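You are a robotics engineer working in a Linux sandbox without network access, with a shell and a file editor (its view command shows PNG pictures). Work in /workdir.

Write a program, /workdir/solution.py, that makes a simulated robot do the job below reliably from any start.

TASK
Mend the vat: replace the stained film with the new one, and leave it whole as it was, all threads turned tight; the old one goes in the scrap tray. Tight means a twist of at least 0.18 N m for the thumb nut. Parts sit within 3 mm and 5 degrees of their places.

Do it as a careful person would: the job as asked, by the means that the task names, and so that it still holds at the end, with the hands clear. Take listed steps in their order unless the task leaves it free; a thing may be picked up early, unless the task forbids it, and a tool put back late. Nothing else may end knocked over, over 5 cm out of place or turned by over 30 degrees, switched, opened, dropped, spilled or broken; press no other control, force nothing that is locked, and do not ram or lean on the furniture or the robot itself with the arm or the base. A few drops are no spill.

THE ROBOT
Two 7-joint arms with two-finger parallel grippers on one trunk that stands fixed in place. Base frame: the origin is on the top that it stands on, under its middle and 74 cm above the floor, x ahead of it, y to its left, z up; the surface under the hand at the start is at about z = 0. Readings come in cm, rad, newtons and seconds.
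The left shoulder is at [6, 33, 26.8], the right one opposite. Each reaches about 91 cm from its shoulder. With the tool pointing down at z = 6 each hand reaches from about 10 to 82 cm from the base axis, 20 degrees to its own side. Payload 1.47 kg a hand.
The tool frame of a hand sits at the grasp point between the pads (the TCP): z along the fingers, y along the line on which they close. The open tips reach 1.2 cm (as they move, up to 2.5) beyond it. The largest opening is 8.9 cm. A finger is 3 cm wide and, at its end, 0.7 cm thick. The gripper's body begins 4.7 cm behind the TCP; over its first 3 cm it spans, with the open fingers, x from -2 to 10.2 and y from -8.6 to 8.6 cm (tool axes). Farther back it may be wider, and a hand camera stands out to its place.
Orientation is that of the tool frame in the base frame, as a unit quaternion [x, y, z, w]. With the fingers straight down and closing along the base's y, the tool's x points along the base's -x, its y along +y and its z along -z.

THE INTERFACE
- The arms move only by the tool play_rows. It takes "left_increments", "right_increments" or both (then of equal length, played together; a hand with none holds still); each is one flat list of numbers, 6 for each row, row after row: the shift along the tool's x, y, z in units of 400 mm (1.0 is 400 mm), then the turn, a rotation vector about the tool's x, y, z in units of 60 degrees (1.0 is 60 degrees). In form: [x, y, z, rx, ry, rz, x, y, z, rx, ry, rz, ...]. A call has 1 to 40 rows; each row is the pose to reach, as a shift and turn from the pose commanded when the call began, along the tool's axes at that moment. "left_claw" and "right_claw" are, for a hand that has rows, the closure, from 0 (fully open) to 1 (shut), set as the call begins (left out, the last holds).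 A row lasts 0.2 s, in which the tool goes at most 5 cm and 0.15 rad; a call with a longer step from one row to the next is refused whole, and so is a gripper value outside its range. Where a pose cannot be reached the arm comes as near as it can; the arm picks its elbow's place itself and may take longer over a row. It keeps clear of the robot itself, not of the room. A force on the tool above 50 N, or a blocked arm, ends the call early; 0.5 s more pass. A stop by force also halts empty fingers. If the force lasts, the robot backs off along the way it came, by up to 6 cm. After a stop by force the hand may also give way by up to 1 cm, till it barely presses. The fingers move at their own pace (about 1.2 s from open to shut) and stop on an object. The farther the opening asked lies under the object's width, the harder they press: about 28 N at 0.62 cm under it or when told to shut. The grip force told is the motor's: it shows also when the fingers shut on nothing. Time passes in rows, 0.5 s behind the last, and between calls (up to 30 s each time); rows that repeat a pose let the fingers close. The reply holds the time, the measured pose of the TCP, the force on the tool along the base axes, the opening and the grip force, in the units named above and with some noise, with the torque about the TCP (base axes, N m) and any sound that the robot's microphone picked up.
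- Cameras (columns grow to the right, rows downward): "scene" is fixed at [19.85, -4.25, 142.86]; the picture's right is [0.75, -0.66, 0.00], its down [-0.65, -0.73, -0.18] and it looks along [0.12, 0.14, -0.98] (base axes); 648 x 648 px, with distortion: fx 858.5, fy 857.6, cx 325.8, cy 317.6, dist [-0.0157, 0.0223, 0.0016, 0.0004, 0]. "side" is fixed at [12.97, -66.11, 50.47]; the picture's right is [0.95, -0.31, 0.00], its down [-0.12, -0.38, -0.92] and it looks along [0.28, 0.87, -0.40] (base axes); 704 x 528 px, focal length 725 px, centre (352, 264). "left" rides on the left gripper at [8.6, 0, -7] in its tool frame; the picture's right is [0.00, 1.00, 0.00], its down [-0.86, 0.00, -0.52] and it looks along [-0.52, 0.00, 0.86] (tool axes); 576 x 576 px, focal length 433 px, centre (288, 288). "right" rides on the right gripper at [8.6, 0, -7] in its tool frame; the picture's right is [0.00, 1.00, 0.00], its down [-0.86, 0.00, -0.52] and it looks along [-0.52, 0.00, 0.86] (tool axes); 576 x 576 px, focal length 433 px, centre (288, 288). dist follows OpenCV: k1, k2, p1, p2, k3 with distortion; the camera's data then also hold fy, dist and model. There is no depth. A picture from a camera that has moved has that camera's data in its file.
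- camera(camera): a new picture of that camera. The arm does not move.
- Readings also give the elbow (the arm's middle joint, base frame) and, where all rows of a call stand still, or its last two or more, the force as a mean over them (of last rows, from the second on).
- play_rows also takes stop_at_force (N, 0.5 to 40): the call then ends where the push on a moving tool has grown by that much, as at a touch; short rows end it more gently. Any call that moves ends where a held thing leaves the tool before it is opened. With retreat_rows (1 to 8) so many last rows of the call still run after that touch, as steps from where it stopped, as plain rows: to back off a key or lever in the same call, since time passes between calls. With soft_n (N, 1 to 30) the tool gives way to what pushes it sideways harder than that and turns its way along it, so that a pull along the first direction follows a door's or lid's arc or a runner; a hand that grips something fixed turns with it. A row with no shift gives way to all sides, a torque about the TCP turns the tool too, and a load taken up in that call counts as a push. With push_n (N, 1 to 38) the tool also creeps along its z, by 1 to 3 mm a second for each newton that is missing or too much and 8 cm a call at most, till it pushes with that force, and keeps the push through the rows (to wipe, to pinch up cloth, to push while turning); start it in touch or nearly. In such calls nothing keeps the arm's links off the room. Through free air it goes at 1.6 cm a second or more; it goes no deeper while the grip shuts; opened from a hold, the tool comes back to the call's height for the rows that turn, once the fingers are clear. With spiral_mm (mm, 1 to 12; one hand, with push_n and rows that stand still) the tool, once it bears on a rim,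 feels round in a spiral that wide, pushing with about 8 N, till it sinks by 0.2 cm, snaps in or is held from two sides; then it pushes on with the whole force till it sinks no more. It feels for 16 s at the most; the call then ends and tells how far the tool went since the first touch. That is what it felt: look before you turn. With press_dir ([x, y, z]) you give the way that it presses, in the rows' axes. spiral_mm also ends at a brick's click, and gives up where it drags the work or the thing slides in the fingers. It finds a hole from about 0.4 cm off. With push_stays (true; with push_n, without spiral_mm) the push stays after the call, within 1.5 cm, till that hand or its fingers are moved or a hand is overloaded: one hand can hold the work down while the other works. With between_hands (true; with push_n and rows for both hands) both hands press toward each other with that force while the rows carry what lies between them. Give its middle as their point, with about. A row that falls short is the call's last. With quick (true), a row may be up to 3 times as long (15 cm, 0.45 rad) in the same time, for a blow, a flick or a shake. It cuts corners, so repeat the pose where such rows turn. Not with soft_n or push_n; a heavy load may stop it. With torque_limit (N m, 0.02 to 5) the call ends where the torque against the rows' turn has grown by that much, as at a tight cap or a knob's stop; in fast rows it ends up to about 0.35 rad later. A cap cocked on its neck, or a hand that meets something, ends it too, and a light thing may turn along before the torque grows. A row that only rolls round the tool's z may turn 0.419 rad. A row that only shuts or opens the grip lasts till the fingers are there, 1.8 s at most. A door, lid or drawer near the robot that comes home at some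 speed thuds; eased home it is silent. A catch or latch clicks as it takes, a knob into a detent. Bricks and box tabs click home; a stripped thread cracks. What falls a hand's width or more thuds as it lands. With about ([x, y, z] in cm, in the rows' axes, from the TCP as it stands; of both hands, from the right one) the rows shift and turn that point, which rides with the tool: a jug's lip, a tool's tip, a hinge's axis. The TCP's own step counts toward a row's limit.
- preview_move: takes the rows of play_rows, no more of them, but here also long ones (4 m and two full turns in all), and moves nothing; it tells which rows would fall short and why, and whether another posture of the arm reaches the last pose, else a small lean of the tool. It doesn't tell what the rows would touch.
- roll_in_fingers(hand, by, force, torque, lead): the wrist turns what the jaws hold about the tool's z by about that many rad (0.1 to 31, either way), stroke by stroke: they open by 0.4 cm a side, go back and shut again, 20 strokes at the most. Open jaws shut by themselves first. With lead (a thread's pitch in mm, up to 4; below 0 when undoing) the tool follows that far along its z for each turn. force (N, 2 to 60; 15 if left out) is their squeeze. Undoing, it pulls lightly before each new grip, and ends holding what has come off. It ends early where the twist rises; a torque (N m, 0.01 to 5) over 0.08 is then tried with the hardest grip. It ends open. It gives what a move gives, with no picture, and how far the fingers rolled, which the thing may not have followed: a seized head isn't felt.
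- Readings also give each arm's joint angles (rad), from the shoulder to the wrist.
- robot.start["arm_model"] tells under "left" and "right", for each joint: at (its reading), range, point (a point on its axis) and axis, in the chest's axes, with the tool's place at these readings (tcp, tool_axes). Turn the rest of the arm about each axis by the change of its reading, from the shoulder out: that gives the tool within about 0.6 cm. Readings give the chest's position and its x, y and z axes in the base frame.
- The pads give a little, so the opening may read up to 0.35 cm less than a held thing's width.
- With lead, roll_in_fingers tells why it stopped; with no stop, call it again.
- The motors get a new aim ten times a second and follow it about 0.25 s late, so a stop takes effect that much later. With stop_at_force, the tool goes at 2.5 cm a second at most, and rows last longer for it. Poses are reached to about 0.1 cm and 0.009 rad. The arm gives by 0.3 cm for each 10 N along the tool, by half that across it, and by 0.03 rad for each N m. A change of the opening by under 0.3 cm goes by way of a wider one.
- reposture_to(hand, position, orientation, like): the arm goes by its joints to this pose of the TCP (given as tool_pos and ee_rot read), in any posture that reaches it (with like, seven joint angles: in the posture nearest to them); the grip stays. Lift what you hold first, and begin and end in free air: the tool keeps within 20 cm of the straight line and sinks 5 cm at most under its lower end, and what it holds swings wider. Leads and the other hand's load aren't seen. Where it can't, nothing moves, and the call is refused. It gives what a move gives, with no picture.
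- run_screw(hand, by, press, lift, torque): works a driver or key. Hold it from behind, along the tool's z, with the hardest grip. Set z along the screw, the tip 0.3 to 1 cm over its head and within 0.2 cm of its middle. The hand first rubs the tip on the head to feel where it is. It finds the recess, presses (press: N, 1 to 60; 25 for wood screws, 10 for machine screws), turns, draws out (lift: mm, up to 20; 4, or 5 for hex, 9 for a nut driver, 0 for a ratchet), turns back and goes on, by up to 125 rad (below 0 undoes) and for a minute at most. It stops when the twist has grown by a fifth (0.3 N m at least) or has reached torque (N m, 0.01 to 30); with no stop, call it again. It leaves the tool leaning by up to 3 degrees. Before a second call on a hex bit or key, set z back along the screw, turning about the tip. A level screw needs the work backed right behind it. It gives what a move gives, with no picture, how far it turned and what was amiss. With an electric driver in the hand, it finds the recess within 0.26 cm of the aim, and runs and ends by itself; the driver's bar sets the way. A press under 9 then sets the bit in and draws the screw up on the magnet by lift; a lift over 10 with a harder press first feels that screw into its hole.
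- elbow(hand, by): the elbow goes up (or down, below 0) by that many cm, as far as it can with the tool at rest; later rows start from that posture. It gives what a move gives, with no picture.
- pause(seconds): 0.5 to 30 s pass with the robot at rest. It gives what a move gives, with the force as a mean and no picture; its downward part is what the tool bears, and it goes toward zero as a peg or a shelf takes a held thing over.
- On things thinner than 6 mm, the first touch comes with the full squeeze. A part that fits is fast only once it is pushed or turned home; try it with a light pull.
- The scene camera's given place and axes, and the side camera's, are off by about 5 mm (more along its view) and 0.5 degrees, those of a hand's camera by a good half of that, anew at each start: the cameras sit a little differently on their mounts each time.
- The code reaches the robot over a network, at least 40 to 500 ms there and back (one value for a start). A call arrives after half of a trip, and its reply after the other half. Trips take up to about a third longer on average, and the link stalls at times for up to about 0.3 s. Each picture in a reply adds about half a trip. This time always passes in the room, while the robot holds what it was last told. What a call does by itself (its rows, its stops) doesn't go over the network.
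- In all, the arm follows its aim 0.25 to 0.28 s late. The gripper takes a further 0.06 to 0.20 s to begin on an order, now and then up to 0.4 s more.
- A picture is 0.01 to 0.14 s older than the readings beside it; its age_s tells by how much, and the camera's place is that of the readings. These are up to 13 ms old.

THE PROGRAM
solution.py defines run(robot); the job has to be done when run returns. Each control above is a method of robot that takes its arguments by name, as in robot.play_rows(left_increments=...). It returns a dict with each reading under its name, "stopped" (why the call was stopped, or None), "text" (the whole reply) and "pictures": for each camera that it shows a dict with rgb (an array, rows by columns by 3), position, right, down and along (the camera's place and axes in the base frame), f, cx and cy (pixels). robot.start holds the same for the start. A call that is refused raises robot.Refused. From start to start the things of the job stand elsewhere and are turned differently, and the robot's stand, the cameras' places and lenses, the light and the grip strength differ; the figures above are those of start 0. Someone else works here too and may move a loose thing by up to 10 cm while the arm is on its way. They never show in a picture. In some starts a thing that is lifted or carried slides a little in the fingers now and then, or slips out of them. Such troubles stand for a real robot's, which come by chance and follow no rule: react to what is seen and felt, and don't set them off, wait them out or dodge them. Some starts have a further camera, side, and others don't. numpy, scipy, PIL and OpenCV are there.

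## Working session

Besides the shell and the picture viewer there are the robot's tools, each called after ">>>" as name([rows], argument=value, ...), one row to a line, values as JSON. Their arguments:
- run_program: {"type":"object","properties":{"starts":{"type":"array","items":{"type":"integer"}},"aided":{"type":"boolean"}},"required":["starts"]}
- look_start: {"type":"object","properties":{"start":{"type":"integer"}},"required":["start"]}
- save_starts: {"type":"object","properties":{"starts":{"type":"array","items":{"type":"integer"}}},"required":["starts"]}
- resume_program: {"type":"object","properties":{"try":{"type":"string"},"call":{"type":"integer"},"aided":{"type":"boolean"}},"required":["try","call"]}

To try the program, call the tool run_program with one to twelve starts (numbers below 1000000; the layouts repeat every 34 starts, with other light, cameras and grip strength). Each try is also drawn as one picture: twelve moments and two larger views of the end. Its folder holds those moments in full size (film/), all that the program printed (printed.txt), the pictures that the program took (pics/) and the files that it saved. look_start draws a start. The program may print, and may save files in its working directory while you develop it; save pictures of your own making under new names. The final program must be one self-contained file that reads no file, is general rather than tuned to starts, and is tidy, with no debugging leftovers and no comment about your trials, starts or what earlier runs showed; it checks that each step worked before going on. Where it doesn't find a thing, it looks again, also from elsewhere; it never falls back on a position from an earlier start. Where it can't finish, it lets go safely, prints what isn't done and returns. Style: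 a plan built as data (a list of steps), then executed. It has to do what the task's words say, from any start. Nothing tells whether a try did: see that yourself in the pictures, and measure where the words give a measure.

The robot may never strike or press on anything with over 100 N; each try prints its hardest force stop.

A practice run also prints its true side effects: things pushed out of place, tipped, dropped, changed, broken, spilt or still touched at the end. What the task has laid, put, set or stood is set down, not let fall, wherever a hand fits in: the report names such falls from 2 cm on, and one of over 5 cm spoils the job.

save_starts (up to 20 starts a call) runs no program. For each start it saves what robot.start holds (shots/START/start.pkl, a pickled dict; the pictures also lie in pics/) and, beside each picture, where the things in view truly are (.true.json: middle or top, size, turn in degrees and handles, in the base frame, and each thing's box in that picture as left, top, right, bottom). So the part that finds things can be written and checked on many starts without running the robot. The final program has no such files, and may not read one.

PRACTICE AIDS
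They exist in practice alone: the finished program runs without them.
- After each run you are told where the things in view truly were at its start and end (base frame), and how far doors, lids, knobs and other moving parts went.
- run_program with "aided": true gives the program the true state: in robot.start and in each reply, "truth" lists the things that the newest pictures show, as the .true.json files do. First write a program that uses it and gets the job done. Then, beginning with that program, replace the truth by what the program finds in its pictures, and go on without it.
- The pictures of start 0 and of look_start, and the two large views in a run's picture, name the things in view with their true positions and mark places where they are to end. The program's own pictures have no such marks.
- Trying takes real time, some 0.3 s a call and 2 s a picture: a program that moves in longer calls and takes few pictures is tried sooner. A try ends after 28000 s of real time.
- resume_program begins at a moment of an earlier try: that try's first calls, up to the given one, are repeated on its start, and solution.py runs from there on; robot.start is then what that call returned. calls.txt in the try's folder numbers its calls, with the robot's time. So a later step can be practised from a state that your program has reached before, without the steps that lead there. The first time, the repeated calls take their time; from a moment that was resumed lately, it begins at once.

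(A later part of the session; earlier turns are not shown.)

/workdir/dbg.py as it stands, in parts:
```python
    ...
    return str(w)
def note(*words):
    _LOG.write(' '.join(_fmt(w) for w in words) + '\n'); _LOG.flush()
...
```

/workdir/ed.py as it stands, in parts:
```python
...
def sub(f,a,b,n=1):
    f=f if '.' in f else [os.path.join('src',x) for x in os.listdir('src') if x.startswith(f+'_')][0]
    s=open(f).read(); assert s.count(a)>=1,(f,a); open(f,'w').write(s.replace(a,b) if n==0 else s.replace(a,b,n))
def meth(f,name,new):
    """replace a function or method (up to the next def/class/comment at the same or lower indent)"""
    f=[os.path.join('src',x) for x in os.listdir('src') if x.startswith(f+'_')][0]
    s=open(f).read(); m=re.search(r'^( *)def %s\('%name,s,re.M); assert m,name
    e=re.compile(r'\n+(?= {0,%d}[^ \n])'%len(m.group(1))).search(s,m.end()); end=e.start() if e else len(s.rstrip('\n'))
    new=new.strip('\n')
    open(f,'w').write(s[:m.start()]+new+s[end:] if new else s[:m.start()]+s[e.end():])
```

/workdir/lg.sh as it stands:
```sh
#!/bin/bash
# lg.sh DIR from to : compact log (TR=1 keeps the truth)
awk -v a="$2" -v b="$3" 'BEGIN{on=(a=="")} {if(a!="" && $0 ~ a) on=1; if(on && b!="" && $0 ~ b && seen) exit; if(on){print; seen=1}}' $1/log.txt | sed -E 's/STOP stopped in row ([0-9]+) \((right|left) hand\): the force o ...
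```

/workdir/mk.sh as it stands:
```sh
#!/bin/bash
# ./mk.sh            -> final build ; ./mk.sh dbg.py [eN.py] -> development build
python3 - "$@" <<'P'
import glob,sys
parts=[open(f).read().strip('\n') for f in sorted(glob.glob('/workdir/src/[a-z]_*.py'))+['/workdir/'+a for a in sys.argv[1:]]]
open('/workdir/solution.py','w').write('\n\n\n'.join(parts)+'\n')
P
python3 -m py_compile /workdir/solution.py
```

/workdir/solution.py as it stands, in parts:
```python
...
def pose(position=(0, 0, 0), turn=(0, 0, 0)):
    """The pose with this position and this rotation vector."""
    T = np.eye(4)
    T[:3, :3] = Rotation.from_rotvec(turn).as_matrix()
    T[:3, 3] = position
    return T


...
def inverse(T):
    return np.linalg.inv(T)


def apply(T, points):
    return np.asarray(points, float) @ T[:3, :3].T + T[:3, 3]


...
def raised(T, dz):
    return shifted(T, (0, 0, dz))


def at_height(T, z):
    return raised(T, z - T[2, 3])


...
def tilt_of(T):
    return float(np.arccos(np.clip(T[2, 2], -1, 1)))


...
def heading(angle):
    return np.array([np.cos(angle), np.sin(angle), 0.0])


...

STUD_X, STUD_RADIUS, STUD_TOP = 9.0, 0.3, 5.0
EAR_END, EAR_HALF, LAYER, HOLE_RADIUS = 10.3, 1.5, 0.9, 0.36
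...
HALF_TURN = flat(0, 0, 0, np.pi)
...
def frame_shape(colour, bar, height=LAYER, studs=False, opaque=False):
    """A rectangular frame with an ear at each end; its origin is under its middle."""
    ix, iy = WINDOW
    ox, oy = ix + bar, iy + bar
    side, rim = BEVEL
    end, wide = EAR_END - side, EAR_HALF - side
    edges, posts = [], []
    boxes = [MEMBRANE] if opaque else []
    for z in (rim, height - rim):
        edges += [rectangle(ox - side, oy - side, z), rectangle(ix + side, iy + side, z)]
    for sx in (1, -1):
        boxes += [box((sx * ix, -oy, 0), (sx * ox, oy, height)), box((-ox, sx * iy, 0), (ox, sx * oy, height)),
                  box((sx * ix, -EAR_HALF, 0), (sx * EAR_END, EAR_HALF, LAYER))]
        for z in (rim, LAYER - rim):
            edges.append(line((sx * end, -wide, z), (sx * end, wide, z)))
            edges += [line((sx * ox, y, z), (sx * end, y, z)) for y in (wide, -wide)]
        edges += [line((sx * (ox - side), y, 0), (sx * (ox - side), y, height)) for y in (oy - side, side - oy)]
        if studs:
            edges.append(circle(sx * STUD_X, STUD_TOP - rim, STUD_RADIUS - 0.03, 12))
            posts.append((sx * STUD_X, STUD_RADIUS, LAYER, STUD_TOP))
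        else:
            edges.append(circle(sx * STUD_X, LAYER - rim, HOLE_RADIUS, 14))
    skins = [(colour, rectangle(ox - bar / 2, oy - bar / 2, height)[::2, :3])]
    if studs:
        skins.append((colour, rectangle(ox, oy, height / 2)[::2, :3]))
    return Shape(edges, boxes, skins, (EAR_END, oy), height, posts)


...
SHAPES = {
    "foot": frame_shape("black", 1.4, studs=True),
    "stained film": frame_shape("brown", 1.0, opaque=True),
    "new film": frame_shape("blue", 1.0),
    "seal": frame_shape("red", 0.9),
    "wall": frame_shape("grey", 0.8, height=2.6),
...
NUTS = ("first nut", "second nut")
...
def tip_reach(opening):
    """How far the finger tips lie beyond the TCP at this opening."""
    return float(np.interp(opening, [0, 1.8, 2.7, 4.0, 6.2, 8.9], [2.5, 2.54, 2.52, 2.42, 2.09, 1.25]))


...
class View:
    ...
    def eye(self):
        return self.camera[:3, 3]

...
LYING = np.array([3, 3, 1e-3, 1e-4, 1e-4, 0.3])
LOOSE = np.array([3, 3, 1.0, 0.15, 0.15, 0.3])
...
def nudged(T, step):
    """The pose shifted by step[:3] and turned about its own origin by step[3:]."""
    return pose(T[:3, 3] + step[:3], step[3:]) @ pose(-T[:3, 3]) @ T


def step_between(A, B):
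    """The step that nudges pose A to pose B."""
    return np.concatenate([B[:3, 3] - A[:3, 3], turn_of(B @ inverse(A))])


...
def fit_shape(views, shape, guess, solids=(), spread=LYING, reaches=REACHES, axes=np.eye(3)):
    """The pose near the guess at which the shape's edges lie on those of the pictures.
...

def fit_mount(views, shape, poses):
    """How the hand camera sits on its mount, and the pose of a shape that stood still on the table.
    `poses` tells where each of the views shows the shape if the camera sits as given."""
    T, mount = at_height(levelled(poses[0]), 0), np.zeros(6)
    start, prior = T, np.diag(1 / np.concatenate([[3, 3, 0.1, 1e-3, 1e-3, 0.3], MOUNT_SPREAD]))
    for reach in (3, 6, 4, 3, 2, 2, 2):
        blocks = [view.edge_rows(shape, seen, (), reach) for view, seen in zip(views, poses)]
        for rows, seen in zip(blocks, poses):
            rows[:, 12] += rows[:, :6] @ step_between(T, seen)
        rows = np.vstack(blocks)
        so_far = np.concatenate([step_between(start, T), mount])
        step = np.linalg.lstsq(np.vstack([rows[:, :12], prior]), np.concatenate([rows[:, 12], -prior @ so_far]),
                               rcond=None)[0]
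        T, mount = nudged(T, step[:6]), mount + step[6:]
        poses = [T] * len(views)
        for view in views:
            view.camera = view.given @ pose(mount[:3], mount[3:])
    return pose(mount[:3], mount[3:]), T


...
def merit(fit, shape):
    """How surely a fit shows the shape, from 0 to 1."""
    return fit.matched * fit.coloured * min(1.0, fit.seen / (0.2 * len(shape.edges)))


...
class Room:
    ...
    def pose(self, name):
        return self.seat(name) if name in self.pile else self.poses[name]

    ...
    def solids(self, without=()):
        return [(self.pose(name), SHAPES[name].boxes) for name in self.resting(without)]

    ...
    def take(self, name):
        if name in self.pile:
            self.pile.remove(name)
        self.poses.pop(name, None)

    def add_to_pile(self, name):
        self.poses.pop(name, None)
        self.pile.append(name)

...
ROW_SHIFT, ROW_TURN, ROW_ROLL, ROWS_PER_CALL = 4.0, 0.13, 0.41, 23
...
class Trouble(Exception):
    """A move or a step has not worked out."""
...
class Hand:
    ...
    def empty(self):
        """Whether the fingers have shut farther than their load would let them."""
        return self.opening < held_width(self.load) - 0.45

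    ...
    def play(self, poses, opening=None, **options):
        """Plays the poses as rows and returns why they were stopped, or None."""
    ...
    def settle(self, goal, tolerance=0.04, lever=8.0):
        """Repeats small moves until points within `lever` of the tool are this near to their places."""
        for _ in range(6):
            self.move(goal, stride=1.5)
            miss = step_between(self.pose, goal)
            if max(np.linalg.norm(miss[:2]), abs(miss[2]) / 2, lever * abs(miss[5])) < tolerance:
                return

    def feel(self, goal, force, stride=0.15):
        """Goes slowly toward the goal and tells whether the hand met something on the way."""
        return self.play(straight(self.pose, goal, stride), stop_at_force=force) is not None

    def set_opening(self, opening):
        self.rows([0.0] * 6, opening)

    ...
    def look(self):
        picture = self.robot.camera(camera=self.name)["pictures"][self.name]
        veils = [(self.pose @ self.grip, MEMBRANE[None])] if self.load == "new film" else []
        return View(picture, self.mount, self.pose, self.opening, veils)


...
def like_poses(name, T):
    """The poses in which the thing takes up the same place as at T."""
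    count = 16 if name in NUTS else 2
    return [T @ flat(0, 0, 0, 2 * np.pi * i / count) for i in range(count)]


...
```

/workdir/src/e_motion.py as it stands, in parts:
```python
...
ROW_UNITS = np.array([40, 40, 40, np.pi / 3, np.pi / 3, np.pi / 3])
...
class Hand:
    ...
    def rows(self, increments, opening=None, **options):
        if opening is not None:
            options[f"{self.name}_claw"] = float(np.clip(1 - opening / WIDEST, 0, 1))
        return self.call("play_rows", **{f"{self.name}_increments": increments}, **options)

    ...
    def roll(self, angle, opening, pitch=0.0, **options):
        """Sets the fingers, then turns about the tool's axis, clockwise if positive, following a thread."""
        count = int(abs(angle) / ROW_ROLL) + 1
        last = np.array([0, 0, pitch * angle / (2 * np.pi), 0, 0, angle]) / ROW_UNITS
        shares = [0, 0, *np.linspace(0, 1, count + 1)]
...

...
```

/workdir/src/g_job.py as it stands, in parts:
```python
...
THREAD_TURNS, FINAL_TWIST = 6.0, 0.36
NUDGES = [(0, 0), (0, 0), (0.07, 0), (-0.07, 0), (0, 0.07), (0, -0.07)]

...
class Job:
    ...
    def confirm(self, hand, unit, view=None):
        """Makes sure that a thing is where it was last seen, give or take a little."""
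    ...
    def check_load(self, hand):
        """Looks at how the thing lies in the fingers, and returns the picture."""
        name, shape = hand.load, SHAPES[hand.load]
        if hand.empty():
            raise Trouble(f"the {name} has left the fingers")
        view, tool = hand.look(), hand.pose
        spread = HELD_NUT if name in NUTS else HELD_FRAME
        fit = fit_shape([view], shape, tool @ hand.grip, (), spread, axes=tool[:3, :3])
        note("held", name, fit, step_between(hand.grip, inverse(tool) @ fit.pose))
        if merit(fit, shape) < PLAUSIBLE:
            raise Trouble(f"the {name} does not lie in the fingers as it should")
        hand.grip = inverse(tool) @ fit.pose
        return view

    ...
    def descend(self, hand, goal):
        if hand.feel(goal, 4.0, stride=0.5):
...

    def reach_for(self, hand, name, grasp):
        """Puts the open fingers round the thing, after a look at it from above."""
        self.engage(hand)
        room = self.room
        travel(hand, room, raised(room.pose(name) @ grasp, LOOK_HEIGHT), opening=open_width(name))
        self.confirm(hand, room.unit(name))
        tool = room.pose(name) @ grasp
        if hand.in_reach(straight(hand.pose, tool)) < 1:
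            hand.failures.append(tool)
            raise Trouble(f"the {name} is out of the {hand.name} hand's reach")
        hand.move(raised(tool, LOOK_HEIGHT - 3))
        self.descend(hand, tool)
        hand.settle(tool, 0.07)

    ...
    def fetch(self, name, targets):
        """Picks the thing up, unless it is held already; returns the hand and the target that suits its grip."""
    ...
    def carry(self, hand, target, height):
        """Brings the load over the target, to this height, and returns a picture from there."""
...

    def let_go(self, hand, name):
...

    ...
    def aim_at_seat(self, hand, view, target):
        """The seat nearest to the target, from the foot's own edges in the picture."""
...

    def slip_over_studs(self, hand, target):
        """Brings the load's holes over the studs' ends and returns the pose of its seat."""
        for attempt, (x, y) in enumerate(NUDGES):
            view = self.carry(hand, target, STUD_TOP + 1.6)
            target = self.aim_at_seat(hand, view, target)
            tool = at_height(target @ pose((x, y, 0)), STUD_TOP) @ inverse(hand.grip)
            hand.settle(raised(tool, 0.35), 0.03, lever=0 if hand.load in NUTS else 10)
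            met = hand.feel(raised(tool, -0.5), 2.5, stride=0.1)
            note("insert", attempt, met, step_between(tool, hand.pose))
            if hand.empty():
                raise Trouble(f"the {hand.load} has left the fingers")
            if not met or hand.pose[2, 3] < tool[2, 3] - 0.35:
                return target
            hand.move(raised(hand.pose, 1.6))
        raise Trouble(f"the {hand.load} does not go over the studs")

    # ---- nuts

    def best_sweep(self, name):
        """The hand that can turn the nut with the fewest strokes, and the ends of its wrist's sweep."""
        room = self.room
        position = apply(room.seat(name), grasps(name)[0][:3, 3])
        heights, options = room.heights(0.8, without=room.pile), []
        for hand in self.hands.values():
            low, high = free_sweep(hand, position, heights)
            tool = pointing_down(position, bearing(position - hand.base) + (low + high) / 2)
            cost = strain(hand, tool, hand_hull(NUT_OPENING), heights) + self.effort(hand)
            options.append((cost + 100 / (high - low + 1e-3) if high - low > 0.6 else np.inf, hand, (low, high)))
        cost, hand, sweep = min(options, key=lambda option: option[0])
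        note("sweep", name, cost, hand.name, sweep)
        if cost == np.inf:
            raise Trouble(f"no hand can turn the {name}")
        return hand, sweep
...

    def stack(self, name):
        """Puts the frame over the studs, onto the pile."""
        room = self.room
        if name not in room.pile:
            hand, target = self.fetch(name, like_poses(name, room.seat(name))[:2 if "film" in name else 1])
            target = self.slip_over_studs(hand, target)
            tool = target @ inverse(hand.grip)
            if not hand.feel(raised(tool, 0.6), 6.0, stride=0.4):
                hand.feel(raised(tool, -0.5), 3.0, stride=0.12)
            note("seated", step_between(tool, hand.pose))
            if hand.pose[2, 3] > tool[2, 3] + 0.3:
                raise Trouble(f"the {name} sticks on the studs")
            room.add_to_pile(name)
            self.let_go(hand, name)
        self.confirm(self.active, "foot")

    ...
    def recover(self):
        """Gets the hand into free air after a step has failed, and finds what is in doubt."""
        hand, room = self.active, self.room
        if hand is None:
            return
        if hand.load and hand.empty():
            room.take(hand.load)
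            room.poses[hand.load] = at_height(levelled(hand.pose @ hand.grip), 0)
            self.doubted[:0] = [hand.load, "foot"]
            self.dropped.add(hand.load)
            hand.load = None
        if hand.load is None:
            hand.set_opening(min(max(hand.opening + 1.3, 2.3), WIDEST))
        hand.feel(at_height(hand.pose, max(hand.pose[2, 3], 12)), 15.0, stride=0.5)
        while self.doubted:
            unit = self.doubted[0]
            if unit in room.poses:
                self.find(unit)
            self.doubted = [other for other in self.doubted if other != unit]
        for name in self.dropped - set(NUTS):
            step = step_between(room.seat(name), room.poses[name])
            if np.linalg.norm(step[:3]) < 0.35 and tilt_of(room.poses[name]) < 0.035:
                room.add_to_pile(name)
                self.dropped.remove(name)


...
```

```bash
cd /workdir; cat ed.py; cat > p1.py <<'E'
from ed import *
sub('b','STUD_X, STUD_RADIUS, STUD_TOP = 9.0, 0.3, 5.0','STUD_X, STUD_RADIUS, TIP_RADIUS, THREAD_TOP, STUD_TOP = 9.0, 0.3, 0.24, 4.2, 5.0')
sub('b','STUD_TOP - rim, STUD_RADIUS - 0.03, 12))','STUD_TOP, TIP_RADIUS, 12))')
sub('b','posts.append((sx * STUD_X, STUD_RADIUS, LAYER, STUD_TOP))','posts += [(sx * STUD_X, STUD_RADIUS, LAYER, THREAD_TOP), (sx * STUD_X, TIP_RADIUS, THREAD_TOP, STUD_TOP)]')
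sub('c','''def fit_mount(''','''def best_fit(views, shape, guesses, solids=(), spread=LYING, axes=np.eye(3), enough=0.72):
    """The fit from the first guess that matches well enough, or else the best one."""
    fits = []
    for guess in guesses:
        fits.append(fit_shape(views, shape, guess, solids, spread, axes=axes))
        if fits[-1].matched > enough:
            break
    return max(fits, key=lambda fit: merit(fit, shape))


def fit_mount(''')
sub('e','''    def set_opening(''','''    def jiggle(self, centre, radius):
        """Presses lightly along the tool while the hand circles round a pose and sways about the upright."""
        phases = np.linspace(0, np.pi, ROWS_PER_CALL)[1:]
        steps = [radius * np.sqrt(abs(np.sin(a))) * np.array([*heading(6 * a), 0, 0, 0.05 * np.sin(4 * a)]) for a in phases]
        self.play([nudged(at_height(centre, self.pose[2, 3]), step) for step in steps], push_n=2)

    def set_opening(''')
sub('g','NUDGES = [(0, 0), (0, 0), (0.07, 0), (-0.07, 0), (0, 0.07), (0, -0.07)]','''SLIPS = sorted(itertools.product(np.linspace(-1.5, 1.5, 11), np.linspace(-0.18, 0.18, 13)),
               key=lambda slip: abs(slip[0]) + 5 * abs(slip[1]))
JIGGLES = (0.12, 0.15, 0.15, 0.2, 0.2, 0.25, 0.15, 0.15)''')
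sub('g','''        fit = fit_shape([view], shape, tool @ hand.grip, (), spread, axes=tool[:3, :3])
''','''        pads = pose((0, 0, tip_reach(hand.opening) - 0.3))
        guesses = (tool @ pads @ pose((slide, 0, 0), (0, pitch, 0)) @ inverse(pads) @ hand.grip for slide, pitch in SLIPS)
        fit = best_fit([view], shape, guesses, (), spread, tool[:3, :3], 0.45 if name in NUTS else 0.72)
''')
sub('g','''        self.descend(hand, tool)
        hand.settle(tool, 0.07)''','''        self.descend(hand, raised(tool, 0.25))
        hand.settle(tool, 0.07)''')
meth('g','slip_over_studs','''    def slip_over_studs(self, hand, target):
        """Works the load down the studs, past their ends and shoulders, until it bears at the target."""
        name = hand.load
        target = self.aim_at_seat(hand, self.carry(hand, target, STUD_TOP + 1.6), target)
        tool = target @ inverse(hand.grip)
        hand.settle(raised(tool, STUD_TOP + 0.35 - target[2, 3]), 0.05, lever=0 if name in NUTS else 10)
        for radius in JIGGLES:
            hand.feel(raised(tool, -0.5), 2.5, stride=0.12)
            before = hand.pose[2, 3]
            hand.jiggle(tool, radius)
            note("insert", before - tool[2, 3], step_between(tool, hand.pose))
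            if hand.empty():
                raise Trouble(f"the {name} has left the fingers")
            if hand.pose[2, 3] < tool[2, 3] + 0.3 and hand.pose[2, 3] > before - 0.2:
                return
        raise Trouble(f"the {name} sticks on the studs")

    def check_seated(self, hand, name):
        """Makes sure that the topmost frame lies flat on the pile and does not hang on a stud."""
        room, view = self.room, hand.look()
        self.confirm(hand, "foot", view)
        seat, lifts = room.seat(name), (0, 0.3, 0.6, 1.0, 1.5, 2.0, 2.4)
        guesses = [seat @ pose((0, 0, lift * (1 - abs(end) / 2)), (0, end * lift / (2 * STUD_X), 0))
                   for lift in lifts for end in (0, 1, -1)]
        fit = best_fit([view], SHAPES[name], guesses, room.solids(without=room.pile), LOOSE)
        note("seated", fit, step_between(seat, fit.pose))
        if not lies_at(fit.pose, seat):
            room.take(name)
            room.poses[name] = fit.pose
            self.dropped.add(name)
            raise Trouble(f"the {name} does not lie flat on the pile")
''')
meth('g','stack','''    def stack(self, name):
        """Puts the frame over the studs, onto the pile."""
        room = self.room
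        if name not in room.pile:
            hand, target = self.fetch(name, like_poses(name, room.seat(name))[:2 if "film" in name else 1])
            self.slip_over_studs(hand, target)
            room.add_to_pile(name)
            self.let_go(hand, name)
            self.check_seated(hand, name)
''')
sub('g','''            self.slip_over_studs(hand, target)
            hand.feel(raised(hand.pose, -0.8), 3.0, stride=0.1)
''','''            self.slip_over_studs(hand, at_height(target, THREAD_TOP))
''')
sub('g','''            step = step_between(room.seat(name), room.poses[name])
            if np.linalg.norm(step[:3]) < 0.35 and tilt_of(room.poses[name]) < 0.035:
''','''            if lies_at(room.poses[name], room.seat(name)):
''')
sub('g','''def note(*words):''','''def lies_at(T, seat):
    """Whether both holes of a frame at this pose are in their places on the seat."""
    holes = [(STUD_X, 0, 0), (-STUD_X, 0, 0)]
    return any(np.linalg.norm(apply(like, holes) - apply(seat, holes), axis=1).max() < 0.35 for like in (T, T @ HALF_TURN))


def note(*words):''')
E
python3 p1.py; ./mk.sh dbg.py; grep -n "like_poses(name, room.seat" src/g_job.py; python3 -c "import ast;ast.parse(open('solution.py').read())"
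```

```text
import os,re
os.chdir('/workdir')
def sub(f,a,b,n=1):
    f=f if '.' in f else [os.path.join('src',x) for x in os.listdir('src') if x.startswith(f+'_')][0]
    s=open(f).read(); assert s.count(a)>=1,(f,a); open(f,'w').write(s.replace(a,b) if n==0 else s.replace(a,b,n))
def meth(f,name,new):
    """replace a function or method (up to the next def/class/comment at the same or lower indent)"""
    f=[os.path.join('src',x) for x in os.listdir('src') if x.startswith(f+'_')][0]
    s=open(f).read(); m=re.search(r'^( *)def %s\('%name,s,re.M); assert m,name
    e=re.compile(r'\n+(?= {0,%d}[^ \n])'%len(m.group(1))).search(s,m.end()); end=e.start() if e else len(s.rstrip('\n'))
    new=new.strip('\n')
    open(f,'w').write(s[:m.start()]+new+s[end:] if new else s[:m.start()]+s[e.end():])
558:            hand, target = self.fetch(name, like_poses(name, room.seat(name))[:2 if "film" in name else 1])
```

>>> run_program(starts=[32,31,33,5], aided=true)

```text
start 32: the program ran to its end; ended at 892 s after 474 calls; force stops 0; side effects: none; picture: runs/017_start32/film.png
truly, at the start (base frame, cm): vat foot middle [34.0, -8.3, 2.5], turned -82.0 degrees; new film middle [37.0, -33.1, 0.5], turned -16.0 degrees; seal frame middle [34.0, -8.3, 2.2], turned -82.0 degrees; vat wall middle [34.0, -8.3, 4.0], turned -82.0 degrees; thumb nut middle [32.7, 0.6, 5.3], turned -82.0 degrees; thumb nut middle [35.2, -17.2, 5.3], turned -82.0 degrees; stained film middle [34.0, -8.3, 1.4], turned -82.0 degrees; scrap tray top [34.6, 19.5, 0.4], turned 0.0 degrees; vat leaflet middle [60.9, -3.8, 13.3], turned -94.0 degrees; scrap tray middle [34.6, 19.5, 1.3], turned 0.0 degrees; radar scanner middle [39.4, -49.5, 0.8], turned -93.0 degrees
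truly, at the end (base frame, cm): vat foot middle [26.8, -3.1, 2.5], turned -156.0 degrees; new film middle [26.8, -3.1, 1.3], turned 25.0 degrees; seal frame middle [26.8, -3.1, 2.2], turned -155.0 degrees; vat wall middle [26.8, -3.1, 4.0], turned -156.0 degrees; thumb nut middle [35.0, 0.6, 5.3], turned 73.0 degrees; thumb nut middle [18.6, -6.8, 5.3], turned -95.0 degrees; stained film middle [34.9, 18.4, 0.9], turned 0.0 degrees; scrap tray top [34.6, 19.5, 0.4], turned 0.0 degrees; towing post middle [25.6, -50.5, 1.4], turned -86.0 degrees; battery pack middle [18.8, 57.0, 1.1], turned -101.0 degrees; vent cap middle [28.3, 57.0, 1.3], turned -90.0 degrees; bollard middle [25.6, -57.5, 1.0], turned -102.0 degrees; smoke stack middle [33.1, -57.5, 2.0], turned -81.0 degrees; life raft middle [33.1, -50.5, 1.1], turned -92.0 degrees; charcoal cartridge middle [36.8, 63.0, 2.9], turned -90.0 degrees; radar scanner middle [39.4, -49.5, 0.8], turned -93.0 degrees
screw the first nut tight: the first nut does not get tight
screw the first nut tight: the foot is not where it was
The vat is mended.

start 31: the program ran to its end; ended at 873 s after 414 calls; force stops 0; side effects: none; picture: runs/017_start31/film.png
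truly, at the start (base frame, cm): vat foot middle [16.5, -13.0, 2.5], turned -36.0 degrees; new film middle [36.6, -40.6, 0.5], turned 11.0 degrees; seal frame middle [16.5, -13.0, 2.2], turned -36.0 degrees; vat wall middle [16.5, -13.0, 4.0], turned -36.0 degrees; thumb nut middle [9.3, -7.7, 5.3], turned -36.0 degrees; thumb nut middle [23.8, -18.4, 5.3], turned -36.0 degrees; stained film middle [16.5, -13.0, 1.4], turned -36.0 degrees; scrap tray top [34.6, 14.5, 0.4], turned 0.0 degrees; crane post middle [25.6, -69.5, 2.2], turned -101.0 degrees; scrap tray middle [34.6, 14.5, 1.3], turned 0.0 degrees; bollard middle [25.6, -62.5, 1.0], turned -102.0 degrees; smoke stack middle [33.1, -62.5, 2.0], turned -81.0 degrees; anchor windlass middle [33.1, -69.5, 1.2], turned -89.0 degrees; towing post middle [25.6, -55.5, 1.4], turned -86.0 degrees; mast middle [39.6, -71.5, 2.6], turned -88.0 degrees; life raft middle [33.1, -55.5, 1.1], turned -92.0 degrees
truly, at the end (base frame, cm): vat foot middle [22.7, -27.0, 2.5], turned -131.0 degrees; new film middle [22.7, -27.0, 1.4], turned -131.0 degrees; seal frame middle [22.7, -27.0, 2.3], turned -131.0 degrees; vat wall middle [22.7, -27.0, 4.0], turned -131.0 degrees; thumb nut middle [28.7, -20.2, 5.3], turned 158.0 degrees; thumb nut middle [43.0, -30.1, 1.8], turned 7.0 degrees; stained film middle [34.6, 15.5, 0.9], turned 0.0 degrees; scrap tray top [34.6, 14.5, 0.4], turned 0.0 degrees; battery pack middle [18.8, 52.0, 1.1], turned -101.0 degrees; vent cap middle [28.3, 52.0, 1.3], turned -90.0 degrees; vat leaflet middle [62.5, -24.5, 13.3], turned -92.0 degrees; scrap tray middle [34.6, 14.5, 1.3], turned 0.0 degrees; towing post middle [25.6, -55.5, 1.4], turned -86.0 degrees; life raft middle [33.1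, -55.5, 1.1], turned -92.0 degrees; radar scanner middle [39.4, -54.5, 0.8], turned -93.0 degrees
screw the first nut tight: the foot has moved
screw the first nut tight: the foot is not where it was
screw the first nut tight: the foot has moved
screw the first nut tight: the foot is not where it was
screw the first nut tight: the foot has moved
screw the first nut tight: the foot has moved
Not done: screw the first nut tight; screw the second nut tight; put the vat back in its place; take the hands away

start 33: the program ran to its end; ended at 849 s after 451 calls; force stops 0; side effects: none; picture: runs/017_start33/film.png
truly, at the start (base frame, cm): vat foot middle [15.6, -10.6, 2.5], turned -119.0 degrees; new film middle [24.0, -32.1, 0.5], turned -8.0 degrees; seal frame middle [15.6, -10.6, 2.2], turned -119.0 degrees; vat wall middle [15.6, -10.6, 4.0], turned -119.0 degrees; thumb nut middle [19.9, -2.7, 5.3], turned -119.0 degrees; thumb nut middle [11.3, -18.5, 5.3], turned -119.0 degrees; stained film middle [15.6, -10.6, 1.4], turned -119.0 degrees; scrap tray top [34.6, 14.5, 0.4], turned 0.0 degrees; vat leaflet middle [55.6, -19.8, 13.3], turned -94.0 degrees; scrap tray middle [34.6, 14.5, 1.3], turned 0.0 degrees; radar scanner middle [39.4, -54.5, 0.8], turned -93.0 degrees; life raft middle [33.1, -55.5, 1.1], turned -92.0 degrees; towing post middle [25.6, -55.5, 1.4], turned -86.0 degrees
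truly, at the end (base frame, cm): vat foot middle [15.6, -10.7, 2.5], turned -118.0 degrees; new film middle [15.6, -10.8, 1.3], turned 62.0 degrees; seal frame middle [15.6, -10.8, 2.2], turned -118.0 degrees; vat wall middle [15.6, -10.7, 4.0], turned -118.0 degrees; thumb nut middle [19.9, -2.8, 5.3], turned -81.0 degrees; thumb nut middle [11.3, -18.6, 5.3], turned 138.0 degrees; stained film middle [34.5, 15.6, 0.9], turned 180.0 degrees; scrap tray top [34.6, 14.5, 0.4], turned 0.0 degrees; towing post middle [25.6, -55.5, 1.4], turned -86.0 degrees; vent cap middle [28.3, 52.0, 1.3], turned -90.0 degrees; life raft middle [33.1, -55.5, 1.1], turned -92.0 degrees; bollard middle [25.6, -62.5, 1.0], turned -102.0 degrees; charcoal cartridge middle [36.8, 58.0, 2.9], turned -90.0 degrees; smoke stack middle [33.1, -62.5, 2.0], turned -81.0 degrees; crane post middle [25.6, -69.5, 2.2], turned -101.0 degrees; radar scanner middle [39.4, -54.5, 0.8], turned -93.0 degrees
screw the first nut tight: the foot is not where it was
The vat is mended.

start 5: the program ran to its end; ended at 849 s after 422 calls; force stops 0; side effects: none; picture: runs/017_start5/film.png
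truly, at the start (base frame, cm): vat foot middle [31.8, 1.9, 2.5], turned -110.0 degrees; new film middle [21.8, -18.9, 0.5], turned -14.0 degrees; seal frame middle [31.8, 1.9, 2.2], turned -110.0 degrees; vat wall middle [31.8, 1.9, 4.0], turned -110.0 degrees; thumb nut middle [34.9, 10.4, 5.3], turned -110.0 degrees; thumb nut middle [28.8, -6.6, 5.3], turned -110.0 degrees; stained film middle [31.8, 1.9, 1.4], turned -110.0 degrees; scrap tray top [34.6, 24.5, 0.4], turned 0.0 degrees; scrap tray middle [34.6, 24.5, 1.3], turned 0.0 degrees; vat leaflet middle [58.8, -8.6, 13.3], turned -86.0 degrees; vent cap middle [28.3, 62.0, 1.3], turned -90.0 degrees; charcoal cartridge middle [36.8, 68.0, 2.9], turned -90.0 degrees
truly, at the end (base frame, cm): vat foot middle [27.6, 5.7, 2.5], turned -173.0 degrees; new film middle [27.5, 5.6, 1.3], turned 7.0 degrees; seal frame middle [27.5, 5.6, 2.2], turned -173.0 degrees; vat wall middle [27.5, 5.7, 4.0], turned -173.0 degrees; thumb nut middle [36.5, 6.8, 5.3], turned 158.0 degrees; thumb nut middle [18.6, 4.6, 5.3], turned 176.0 degrees; stained film middle [34.2, 25.5, 0.9], turned 180.0 degrees; scrap tray top [34.6, 24.5, 0.4], turned 0.0 degrees; crane post middle [25.6, -59.5, 2.2], turned -101.0 degrees; bollard middle [25.6, -52.5, 1.0], turned -102.0 degrees; towing post middle [25.6, -45.5, 1.4], turned -86.0 degrees; smoke stack middle [33.1, -52.5, 2.0], turned -81.0 degrees; vent cap middle [28.3, 62.0, 1.3], turned -90.0 degrees; battery pack middle [18.8, 62.0, 1.1], turned -101.0 degrees; life raft middle [33.1, -45.5, 1.1], turned -92.0 degrees; crane jib middle [39.7, -52.7, 1.2], turned -92.0 degrees
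screw the first nut tight: the foot has moved
screw the first nut tight: the foot is not where it was
The vat is mended.
```

```bash
cd /workdir; for s in 32 31 33 5; do echo "== $s"; ./lg.sh runs/017_start$s "STEP put on the new" | grep -E "insert|seated|on thread" | cut -c1-110; done; W=260 ./lg.sh runs/017_start5 "STEP screw the first" | sed -E 's/tilt [0-9.]+ //; s/J \[[^]]*\]//' | head -120
```

```text
== 32
insert 2.42 (-0.02 -0.03 1.00 | -0.08 -0.24 -0.18)
insert 0.26 (-0.02 0.03 0.20 | -0.02 0.00 -0.10)
seated <33.82 -8.32 0.96 y98.1 t0.2> m0.94 n440 c0.98 (0.01 0.03 0.05 | 0.24 -0.08 -0.07)
insert 2.26 (-0.02 0.02 1.02 | -0.23 0.11 -0.08)
insert 0.40 (0.04 -0.00 0.05 | 0.03 -0.12 0.08)
insert 0.06 (-0.02 0.02 0.06 | 0.35 -0.10 0.08)
seated <33.92 -8.29 1.80 y98.5 t0.2> m0.91 n434 c0.98 (-0.02 0.02 -0.00 | -0.14 -0.10 0.01)
insert 2.11 (-0.02 0.06 0.54 | -0.31 -0.25 0.05)
insert 0.50 (0.02 -0.00 0.07 | 0.25 -0.13 0.13)
insert 0.06 (-0.04 0.01 0.05 | 0.08 0.02 0.05)
seated <33.90 -8.30 2.69 y98.6 t0.3> m0.85 n407 c0.98 (-0.02 -0.02 -0.01 | -0.20 0.19 0.07)
insert 0.82 (0.01 -0.01 -0.01 | 0.15 0.16 -0.02)
insert -0.01 (0.02 0.01 -0.01 | 0.18 -0.00 -0.43)
on thread <32.60 0.66 4.19 y25.5 t0.2>
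insert 0.14 (-0.01 -0.02 -0.04 | 0.45 -0.09 0.01)
on thread <18.72 -6.83 4.16 y4.1 t0.5>
== 31
insert 2.31 (-0.05 -0.01 0.92 | 0.32 -0.15 -0.02)
insert 0.05 (0.09 -0.03 0.06 | -0.12 0.36 -0.24)
seated <29.47 -22.38 0.89 y143.6 t0.3> m0.95 n443 c0.98 (0.01 -0.01 -0.01 | -0.30 -0.03 -0.04)
insert 1.43 (0.06 -0.01 0.28 | 0.04 -0.35 -0.25)
insert 0.03 (0.04 -0.02 0.03 | -0.22 -0.03 0.00)
seated <29.42 -22.45 1.80 y143.8 t0.2> m0.96 n421 c0.98 (0.01 -0.01 0.00 | -0.13 -0.13 0.03)
insert 2.28 (-0.01 0.00 1.15 | 0.09 0.18 0.09)
insert 0.55 (-0.03 -0.04 -0.03 | -0.16 0.14 -0.27)
insert -0.02 (0.01 -0.06 -0.03 | -0.02 0.22 -0.28)
seated <29.47 -22.46 2.69 y143.9 t0.1> m0.89 n409 c0.98 (0.02 -0.02 -0.01 | -0.14 -0.01 0.17)
insert 0.68 (-0.04 -0.05 -0.01 | -0.06 0.16 -0.25)
insert -0.01 (-0.03 -0.01 -0.01 | -0.01 0.05 0.15)
on thread <22.16 -17.16 4.19 y44.6 t0.1>
== 33
insert 3.62 (0.11 -0.07 2.21 | 0.17 -0.37 -0.01)
insert 2.18 (0.01 -0.06 0.99 | -0.17 -0.03 0.13)
insert -0.01 (-0.02 0.01 -0.00 | 0.17 0.30 -0.19)
seated <29.40 -15.92 0.92 y62.7 t0.3> m0.98 n405 c0.98 (0.01 0.01 0.02 | 0.28 0.04 0.02)
insert 3.21 (-0.03 0.08 1.91 | -0.26 0.07 0.08)
insert 1.37 (0.03 -0.05 0.13 | -0.01 0.10 0.08)
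insert 0.01 (0.01 -0.06 -0.01 | 0.01 -0.16 -0.08)
seated <29.42 -16.02 1.80 y62.7 t0.2> m0.96 n423 c0.98 (0.01 -0.01 0.00 | 0.08 -0.19 -0.02)
insert 2.28 (-0.07 0.07 0.83 | -0.48 -0.04 0.14)
insert 0.53 (-0.05 -0.06 0.10 | 0.16 0.22 -0.37)
insert 0.09 (-0.11 0.03 0.09 | 0.06 0.16 0.14)
seated <29.27 -15.97 2.62 y63.0 t0.2> m0.86 n367 c0.98 (-0.02 0.02 -0.08 | -0.09 0.14 0.05)
insert 0.00 (0.04 0.01 0.00 | 0.26 -0.43 -0.37)
on thread <33.50 -7.90 4.20 y42.3 t0.5>
insert -0.01 (-0.02 0.09 -0.04 | 0.00 -0.01 0.22)
on thread <19.06 -12.46 4.16 y57.3 t0.0>
== 5
insert 2.38 (0.02 0.06 1.22 | 0.01 0.38 -0.18)
insert 0.10 (-0.01 -0.04 0.09 | 0.28 0.01 0.22)
seated <31.78 1.98 1.00 y70.7 t0.4> m0.97 n432 c0.98 (-0.02 0.02 0.10 | 0.29 0.21 0.06)
insert 3.20 (0.02 0.06 1.84 | 0.07 -0.08 -0.15)
insert 1.48 (-0.01 -0.02 0.62 | 0.07 -0.08 -0.06)
insert 0.12 (-0.00 -0.03 0.11 | 0.04 -0.24 -0.06)
seated <31.79 1.95 1.88 y70.4 t0.2> m0.94 n438 c0.98 (-0.02 0.01 0.07 | 0.20 0.01 0.04)
insert 0.27 (-0.04 -0.02 0.23 | -0.34 0.26 0.05)
seated <31.79 1.94 2.79 y70.7 t0.2> m0.91 n409 c0.98 (-0.02 0.02 0.08 | 0.19 0.04 0.03)
insert 0.65 (-0.07 0.10 -0.02 | -0.40 0.17 0.20)
insert -0.02 (-0.07 0.08 -0.01 | 0.22 -0.02 0.20)
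on thread <34.72 10.52 4.19 y56.4 t0.2>
insert -0.02 (0.02 -0.02 -0.02 | 0.23 -0.20 0.02)
on thread <18.76 4.62 4.18 y71.2 t0.3>
STEP screw the first nut tight
sweep first nut 17.24 right [-2.9,2.9]
501.3 r play7 claw=0.55 p [42.91,-2.98,13.67] psi 44.67 F [-0.9,-0.1,-0.4] T [-0.03,-0.03,0.01] op 3.98/0 
[pic 43 right]
sight first nut <43.00 -3.03 0.00 y44.7 t0.0> m0.65 n122 c0.66
search <43.00 -3.03 0.00 y0.0 t0.0> m0.67 n117 c0.64
503.2 r play2  p [42.99,-3.06,10.69] psi 44.77 F [0.1,0.5,-0.6] T [0.0,0.0,-0.01] op 3.98/0 
506.3 r play12 force=4.0 p [43.09,-3.08,4.91] psi 44.77 F [0.7,0.0,-0.3] T [0.0,0.01,0.01] op 3.98/0 
507.5 r play2  p [43.0,-3.05,4.83] psi 44.77 F [-0.4,-1.0,-0.3] T [-0.02,-0.01,0.0] op 3.98/0 
509.0 r play1 claw=0.82 p [43.0,-3.05,4.83] psi 44.77 F [-0.1,0.6,-0.4] T [-0.03,0.01,0.0] op 2.66/27 
510.5 r play4 force=9.0 p [42.97,-3.05,6.42] psi 44.77 F [0.2,-0.4,-0.8] T [0.0,-0.03,-0.01] op 2.66/27 
[pic 44 right]
held first nut <42.96 -3.07 1.59 y44.7 t0.2> m0.62 n140 c0.80 (-0.03 0.02 -0.00 | 0.05 -0.22 0.00)
513.5 r play8  p [34.88,10.29,11.49] psi 56.46 F [-0.5,0.0,0.2] T [-0.01,0.05,-0.01] op 2.66/27 
[pic 45 right]
held first nut <34.91 10.35 6.67 y56.4 t0.9> m0.75 n141 c0.80 (0.06 -0.01 -0.01 | -0.09 0.85 0.00)
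sight foot <31.75 1.91 0.01 y70.5 t0.0> m0.72 n699 c0.95
search <35.45 10.03 0.01 y85.2 t0.0> m0.12 n962 c0.58
foot alone <31.76 1.94 0.01 y70.3 t0.0> m0.62 n177 c0.90 (0.01 0.03 0.00 | -0.00 0.00 -0.20)
515.6 r play2  p [34.76,10.45,10.23] psi 55.95 F [0.4,0.9,0.1] T [0.01,-0.03,-0.01] op 2.66/27 
517.5 r play15 force=2.5 p [34.74,10.47,9.67] psi 55.95 F [2.5,-1.5,-1.0] T [0.0,-0.1,-0.02] op 2.66/27  TOUCH r6
522.7 r play22 push_n=2 p [34.73,10.52,9.0] psi 56.46 F [0.1,-0.8,4.9] T [-0.05,-0.06,0.0] op 2.66/27 
insert 0.65 (-0.07 0.10 -0.02 | -0.40 0.17 0.20)
524.2 r play5 force=2.5 p [34.73,10.52,9.0] psi 56.46 F [0.5,0.9,0.2] T [0.05,-0.09,0.03] op 2.66/26  TOUCH r4
529.3 r play22 push_n=2 p [34.73,10.5,9.01] psi 56.46 F [-2.2,1.0,1.2] T [-0.02,0.01,0.02] op 2.66/26 
insert -0.02 (-0.07 0.08 -0.01 | 0.22 -0.02 0.20)
on thread <34.72 10.52 4.19 y56.4 t0.2>
532.6 r play11 claw=0.81 p [34.73,10.48,8.96] psi -109.95 F [-3.3,1.3,2.9] T [-0.06,-0.05,0.0] op 2.66/26 
537.8 r play17 claw=0.55 p [34.8,10.43,8.84] psi -147.70 F [-0.5,0.8,-0.1] T [-0.02,0.01,-0.02] op 4.06/0 
542.5 r play17 claw=0.81 p [34.82,10.48,8.77] psi -102.59 F [-0.7,3.0,-0.3] T [0.14,0.05,0.03] op 2.64/22 
547.2 r play17 claw=0.55 p [34.79,10.42,8.73] psi -146.76 F [-0.4,0.7,-1.0] T [-0.04,-0.01,0.05] op 3.94/0 
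552.0 r play17 claw=0.81 p [34.81,10.44,8.69] psi -102.91 F [-0.1,3.7,0.2] T [0.11,-0.14,0.03] op 2.69/24 
556.7 r play17 claw=0.55 p [34.82,10.37,8.61] psi -146.76 F [0.0,0.0,-0.5] T [0.02,0.0,-0.01] op 3.96/0 
561.7 r play17 claw=0.81 p [34.83,10.43,8.56] psi -102.18 F [0.3,0.3,-0.5] T [-0.02,-0.01,0.03] op 2.67/25 
566.5 r play17 claw=0.55 p [34.75,10.45,8.56] psi -147.37 F [0.9,-0.4,-0.6] T [0.03,0.01,0.05] op 4.00/0 
571.4 r play17 claw=0.81 p [34.82,10.34,8.52] psi -102.09 F [-1.6,-1.5,0.4] T [-0.02,-0.03,0.01] op 2.70/24 
576.1 r play17 claw=0.55 p [34.83,10.4,8.5] psi -146.65 F [-0.2,-0.4,0.8] T [-0.01,-0.06,-0.02] op 3.90/0 
581.3 r play17 claw=0.81 p [34.82,10.39,8.42] psi -102.34 F [-0.1,0.3,0.6] T [0.04,-0.21,-0.02] op 2.70/22 
586.1 r play17 claw=0.55 p [34.83,10.41,8.37] psi -147.23 F [0.2,0.2,0.3] T [0.01,0.01,0.01] op 4.05/0 
588.9 r play6 claw=0.81 p [34.8,10.43,8.35] psi 155.76 F [-0.6,-0.3,0.2] T [0.23,-0.05,-0.02] op 2.71/25 
592.8 r play15 torque_limit=0.15 claw=0.81 p [34.85,10.37,8.3] psi -105.21 F [2.9,1.7,-0.7] T [0.06,-0.2,0.03] op 2.71/24 
597.6 r play17 claw=0.55 p [34.81,10.4,8.3] psi -147.73 F [0.0,-0.4,-0.2] T [0.0,0.03,-0.02] op 4.03/0 
601.1 r play17 torque_limit=0.15 claw=0.81 p [34.89,10.47,8.27] psi 86.68 F [-2.5,-1.7,4.7] T [0.07,-0.02,-0.01] op 2.65/24  STOP stopped in row 10 (right hand): the torque grew by the amount asked; the commanded pose is now the measur
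610.0 r roll0 by=2.0 force=20 torque=0.36 lead=1.0 p [35.4,10.36,8.51] psi -27.65 F [-0.6,-0.4,0.2] T [-0.03,-0.03,0.02] op 3.98/0   ['fingers rolled: 2.007','strokes: 2']
613.9 r play14 claw=0.55 p [35.52,10.34,8.48] psi -138.78 F [0.2,0.0,0.0] T [0.02,0.01,-0.01] op 3.98/0 
623.9 r roll0 by=2.0 force=20 torque=0.36 lead=1.0 p [36.51,9.59,8.67] psi 106.26 F [1.0,-0.5,-0.1] T [-0.01,-0.01,0.0] op 3.94/0   ['fingers rolled: 2.007','strokes: 2']
636.5 r roll0 by=2.0 force=20 torque=0.36 lead=1.0 p [37.04,9.32,8.83] psi 87.73 F [0.6,-0.6,-0.3] T [0.01,0.03,-0.03] op 3.99/0  STOP the twist at the wrist rose to the torque asked for ['fingers rolled: 0.279','strokes: 2']
637.5 r play1 claw=0.55 p [37.05,9.32,8.84] psi 87.73 F [-0.9,0.7,0.1] T [-0.03,-0.01,-0.02] op 3.99/0 
639.0 r play4  p [37.14,9.36,17.86] psi 87.73 F [-0.5,0.7,0.1] T [0.02,-0.01,-0.04] op 3.99/0 
[pic 46 right]
sight foot <31.74 1.94 0.01 y69.8 t0.0> m0.14 n1102 c0.63
search <28.69 4.69 0.01 y24.9 t0.0> m0.77 n1300 c0.88
TROUBLE the foot has moved
642.6 r play1 claw=0.41 p [37.13,9.36,17.82] psi 87.73 F [-0.6,0.0,-0.1] T [-0.01,0.01,0.01] op 5.29/0 
643.5 r play1 force=15.0 p [37.13,9.36,17.82] psi 87.73 F [0.3,0.1,-0.4] T [0.01,0.04,0.03] op 5.29/0 
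646.1 r play8 claw=0.0 p [27.85,3.59,25.82] psi 58.71 F [0.3,0.2,-0.1] T [-0.01,0.03,-0.01] op 8.88/0 
[pic 47 right]
sight foot <28.67 4.68 0.01 y24.9 t0.0> m0.80 n1378 c0.93
sweep first nut 17.24 right [-2.9,2.9]
649.0 r play6 claw=0.55 p [36.86,8.39,17.22] psi 53.49 F [-0.5,0.8,0.2] T [0.01,0.0,0.02] op 3.96/0 
[pic 48 right]
sight foot <28.70 4.69 0.01 y25.0 t0.0> m0.82 n1199 c0.88
search <28.70 4.69 0.01 y25.0 t0.0> m0.82 n1198 c0.88
652.6 r play2  p [36.84,8.49,14.39] psi 53.49 F [-1.1,-0.6,-0.4] T [0.04,0.0,0.01] op 3.96/0 
655.7 r play12 force=4.0 p [36.96,8.54,8.64] psi 53.49 F [0.6,-0.5,-0.5] T [0.01,-0.01,0.01] op 3.96/0 
656.8 r play2  p [36.84,8.57,8.31] psi 53.49 F [-0.1,0.2,-0.5] T [0.04,0.02,0.01] op 3.96/0 
658.0 r play2  p [36.84,8.46,8.34] psi 53.49 F [-0.2,-0.2,0.2] T [-0.01,-0.03,-0.01] op 3.96/0 
661.1 r play11 claw=0.55 p [36.76,8.4,8.41] psi -140.59 F [0.5,-0.1,0.0] T [-0.01,0.04,-0.02] op 3.96/0 
678.2 r roll0 by=2.0 force=20 torque=0.36 lead=1.0 p [35.93,7.07,8.63] psi -167.94 F [0.1,-0.6,0.7] T [0.01,0.01,0.02] op 3.96/0  STOP the twist at the wrist rose to the torque asked for ['fingers rolled: 0.995','strokes: 2']
679.1 r play1 claw=0.55 p [35.93,7.08,8.63] psi -167.94 F [0.3,-0.6,0.3] T [0.03,0.01,0.02] op 3.96/0 
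680.6 r play4  p [36.0,7.27,17.63] psi -167.94 F [-0.2,0.0,0.0] T [0.02,0.01,0.03] op 3.96/0 
[pic 49 right]
sight foot <28.69 4.71 0.01 y24.7 t0.0> m0.20 n775 c0.56
search None
TROUBLE the foot is not where it was
682.8 r play1 claw=0.41 p [36.0,7.27,17.61] psi -167.94 F [0.6,-0.4,1.2] T [-0.01,-0.03,0.01] op 5.27/0 
683.8 r play1 force=15.0 p [36.0,7.27,17.61] psi -167.94 F [-0.4,-0.1,-1.0] T [0.01,-0.04,0.01] op 5.27/0 
688.9 r play21 claw=0.0 p [27.93,3.41,25.8] psi 58.93 F [-0.3,0.6,-0.7] T [0.0,0.0,-0.03] op 8.87/0 
[pic 50 right]
sight foot <28.57 4.79 0.01 y23.3 t0.0> m0.26 n1378 c0.72
search <27.71 5.57 0.01 y10.5 t0.0> m0.76 n1377 c0.80
sweep first nut 17.24 right [-2.9,2.9]
692.7 r play6 claw=0.55 p [36.5,7.27,17.14] psi 52.72 F [0.1,0.4,0.2] T [-0.04,0.04,0.0] op 3.95/0 
[pic 51 right]
sight foot <27.74 5.57 0.01 y10.6 t0.0> m0.80 n1159 c0.86
search <27.74 5.57 0.01 y10.5 t0.0> m0.79 n1159 c0.86
695.8 r play2  p [36.59,7.27,14.38] psi 52.72 F [0.2,-0.3,-0.9] T [-0.01,0.0,0.02] op 3.95/0 
698.9 r play12 force=4.0 p [36.74,7.07,8.76] psi 52.62 F [-0.4,1.1,-0.4] T [0.0,0.01,-0.02] op 3.95/0 
700.0 r play2  p [36.54,7.23,8.34] psi 53.23 F [0.5,0.4,-0.2] T [-0.01,0.01,0.0] op 3.95/0 
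713.3 r roll0 by=2.0 force=20 torque=0.36 lead=1.0 p [36.8,6.94,8.43] psi 34.81 F [0.1,0.0,0.2] T [0.01,-0.03,0.02] op 4.05/0  STOP the twist at the wrist rose to the torque asked for ['fingers rolled: 0.297','strokes: 2']
714.2 r play1 claw=0.55 p [36.8,6.94,8.44] psi 34.81 F [-0.1,0.3,-0.3] T [0.0,-0.02,0.01] op 4.05/0 
715.7 r play4  p [36.92,6.72,17.58] psi 34.81 F [-0.6,-0.2,-0.4] T [0.02,-0.03,0.04] op 4.05/0 
[pic 52 right]
sight foot <27.65 5.72 0.01 y7.1 t0.0> m0.83 n1263 c0.87
search <27.65 5.72 0.01 y7.1 t0.0> m0.83 n1263 c0.87
STEP screw the second nut tight
sweep second nut 17.24 right [-2.9,2.9]
722.1 r play14 claw=0.55 p [31.9,-31.03,13.66] psi -0.11 F [-0.3,-0.2,0.6] T [0.0,0.01,0.01] op 4.05/0 
[pic 53 right]
sight second nut <32.04 -31.12 0.00 y-0.1 t0.0> m0.56 n121 c0.70
search <32.04 -31.12 0.00 y-0.0 t0.0> m0.56 n121 c0.70
724.0 r play2  p [32.0,-31.2,10.69] psi -0.11 F [0.6,-1.7,0.4] T [-0.02,0.01,0.01] op 4.05/0 
727.1 r play12 force=4.0 p [32.1,-30.96,4.92] psi -0.11 F [0.2,0.6,0.3] T [0.0,-0.02,-0.01] op 4.05/0 
728.2 r play2  p [31.97,-31.08,4.73] psi -0.11 F [-1.7,-0.2,0.3] T [0.0,0.04,0.01] op 4.05/0 
729.3 r play2  p [32.08,-31.15,4.75] psi -0.11 F [-0.7,-0.1,-0.1] T [-0.02,0.01,-0.02] op 4.05/0 
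730.9 r play1 claw=0.82 p [32.08,-31.16,4.75] psi -0.11 F [0.7,0.7,0.5] T [0.03,0.0,-0.01] op 2.62/25 
732.5 r play4 force=9.0 p [32.09,-31.13,6.35] psi -0.11 F [-0.7,0.5,-0.6] T [0.01,-0.03,0.02] op 2.62/25 
[pic 54 right]
held second nut <31.93 -31.16 1.61 y-0.1 t0.3> m0.54 n133 c0.79 (-0.11 0.07 -0.01 | 0.11 -0.21 -0.00)
736.9 r play15  p [18.89,4.57,11.35] psi 71.35 F [0.0,0.2,-0.2] T [-0.01,0.04,0.0] op 2.62/25 
[pic 55 right]
held second nut <18.88 4.49 6.61 y71.4 t0.3> m0.64 n136 c0.78 (0.07 -0.01 -0.00 | -0.01 0.03 -0.00)
sight foot <27.65 5.70 0.01 y6.9 t0.0> m0.69 n770 c0.94
search <21.77 5.01 0.01 y6.6 t0.0> m0.26 n1042 c0.85
foot alone <27.66 5.71 0.01 y6.9 t0.0> m0.67 n207 c0.89 (0.01 0.01 0.00 | -0.00 0.00 0.04)
739.6 r play2  p [18.75,4.65,10.08] psi 71.29 F [-0.4,0.1,0.0] T [-0.01,-0.01,0.02] op 2.62/25 
740.8 r play2  p [18.64,4.73,10.09] psi 71.45 F [0.1,-0.6,-0.2] T [0.0,-0.01,0.01] op 2.62/25 
741.9 r play2  p [18.65,4.73,10.07] psi 70.78 F [0.5,0.2,-0.9] T [0.01,0.01,0.04] op 2.62/25 
743.0 r play2  p [18.65,4.72,10.06] psi 71.29 F [0.2,-0.7,-0.4] T [0.01,0.0,0.01] op 2.62/25 
744.1 r play2  p [18.64,4.74,10.05] psi 71.35 F [0.1,-0.2,0.1] T [0.02,-0.01,0.0] op 2.62/25 
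```

```bash
cd /workdir; grep -n " 597.6\| 601.1" runs/017_start5/calls.txt; cat > e10.py <<'E'
def run(robot):
    job = Job(robot); h = job.hands['right']
    h.roll(2.0, 1.7, 0.1)
    h.look()
    for i in range(24):
        last = np.array([0, 0, 0.1*0.1/6.28, 0, 0, 0.1]) / ROW_UNITS
        h.rows([float(v) for s in (0.5, 1, 1, 1) for v in s*last])
        if i % 4 == 3: h.look()
    for i in range(8):
        last = np.array([0, 0, 0.1*0.1/6.28, 0, 0, 0.1]) / ROW_UNITS
        h.rows([float(v) for s in (0.5, 1, 1, 1) for v in s*last], push_n=10, push_stays=True)
        if i % 4 == 3: h.look()
E
./mk.sh dbg.py e10.py
```

```text
317:317 597.6 s play_rows
319:319 601.1 s play_rows
```

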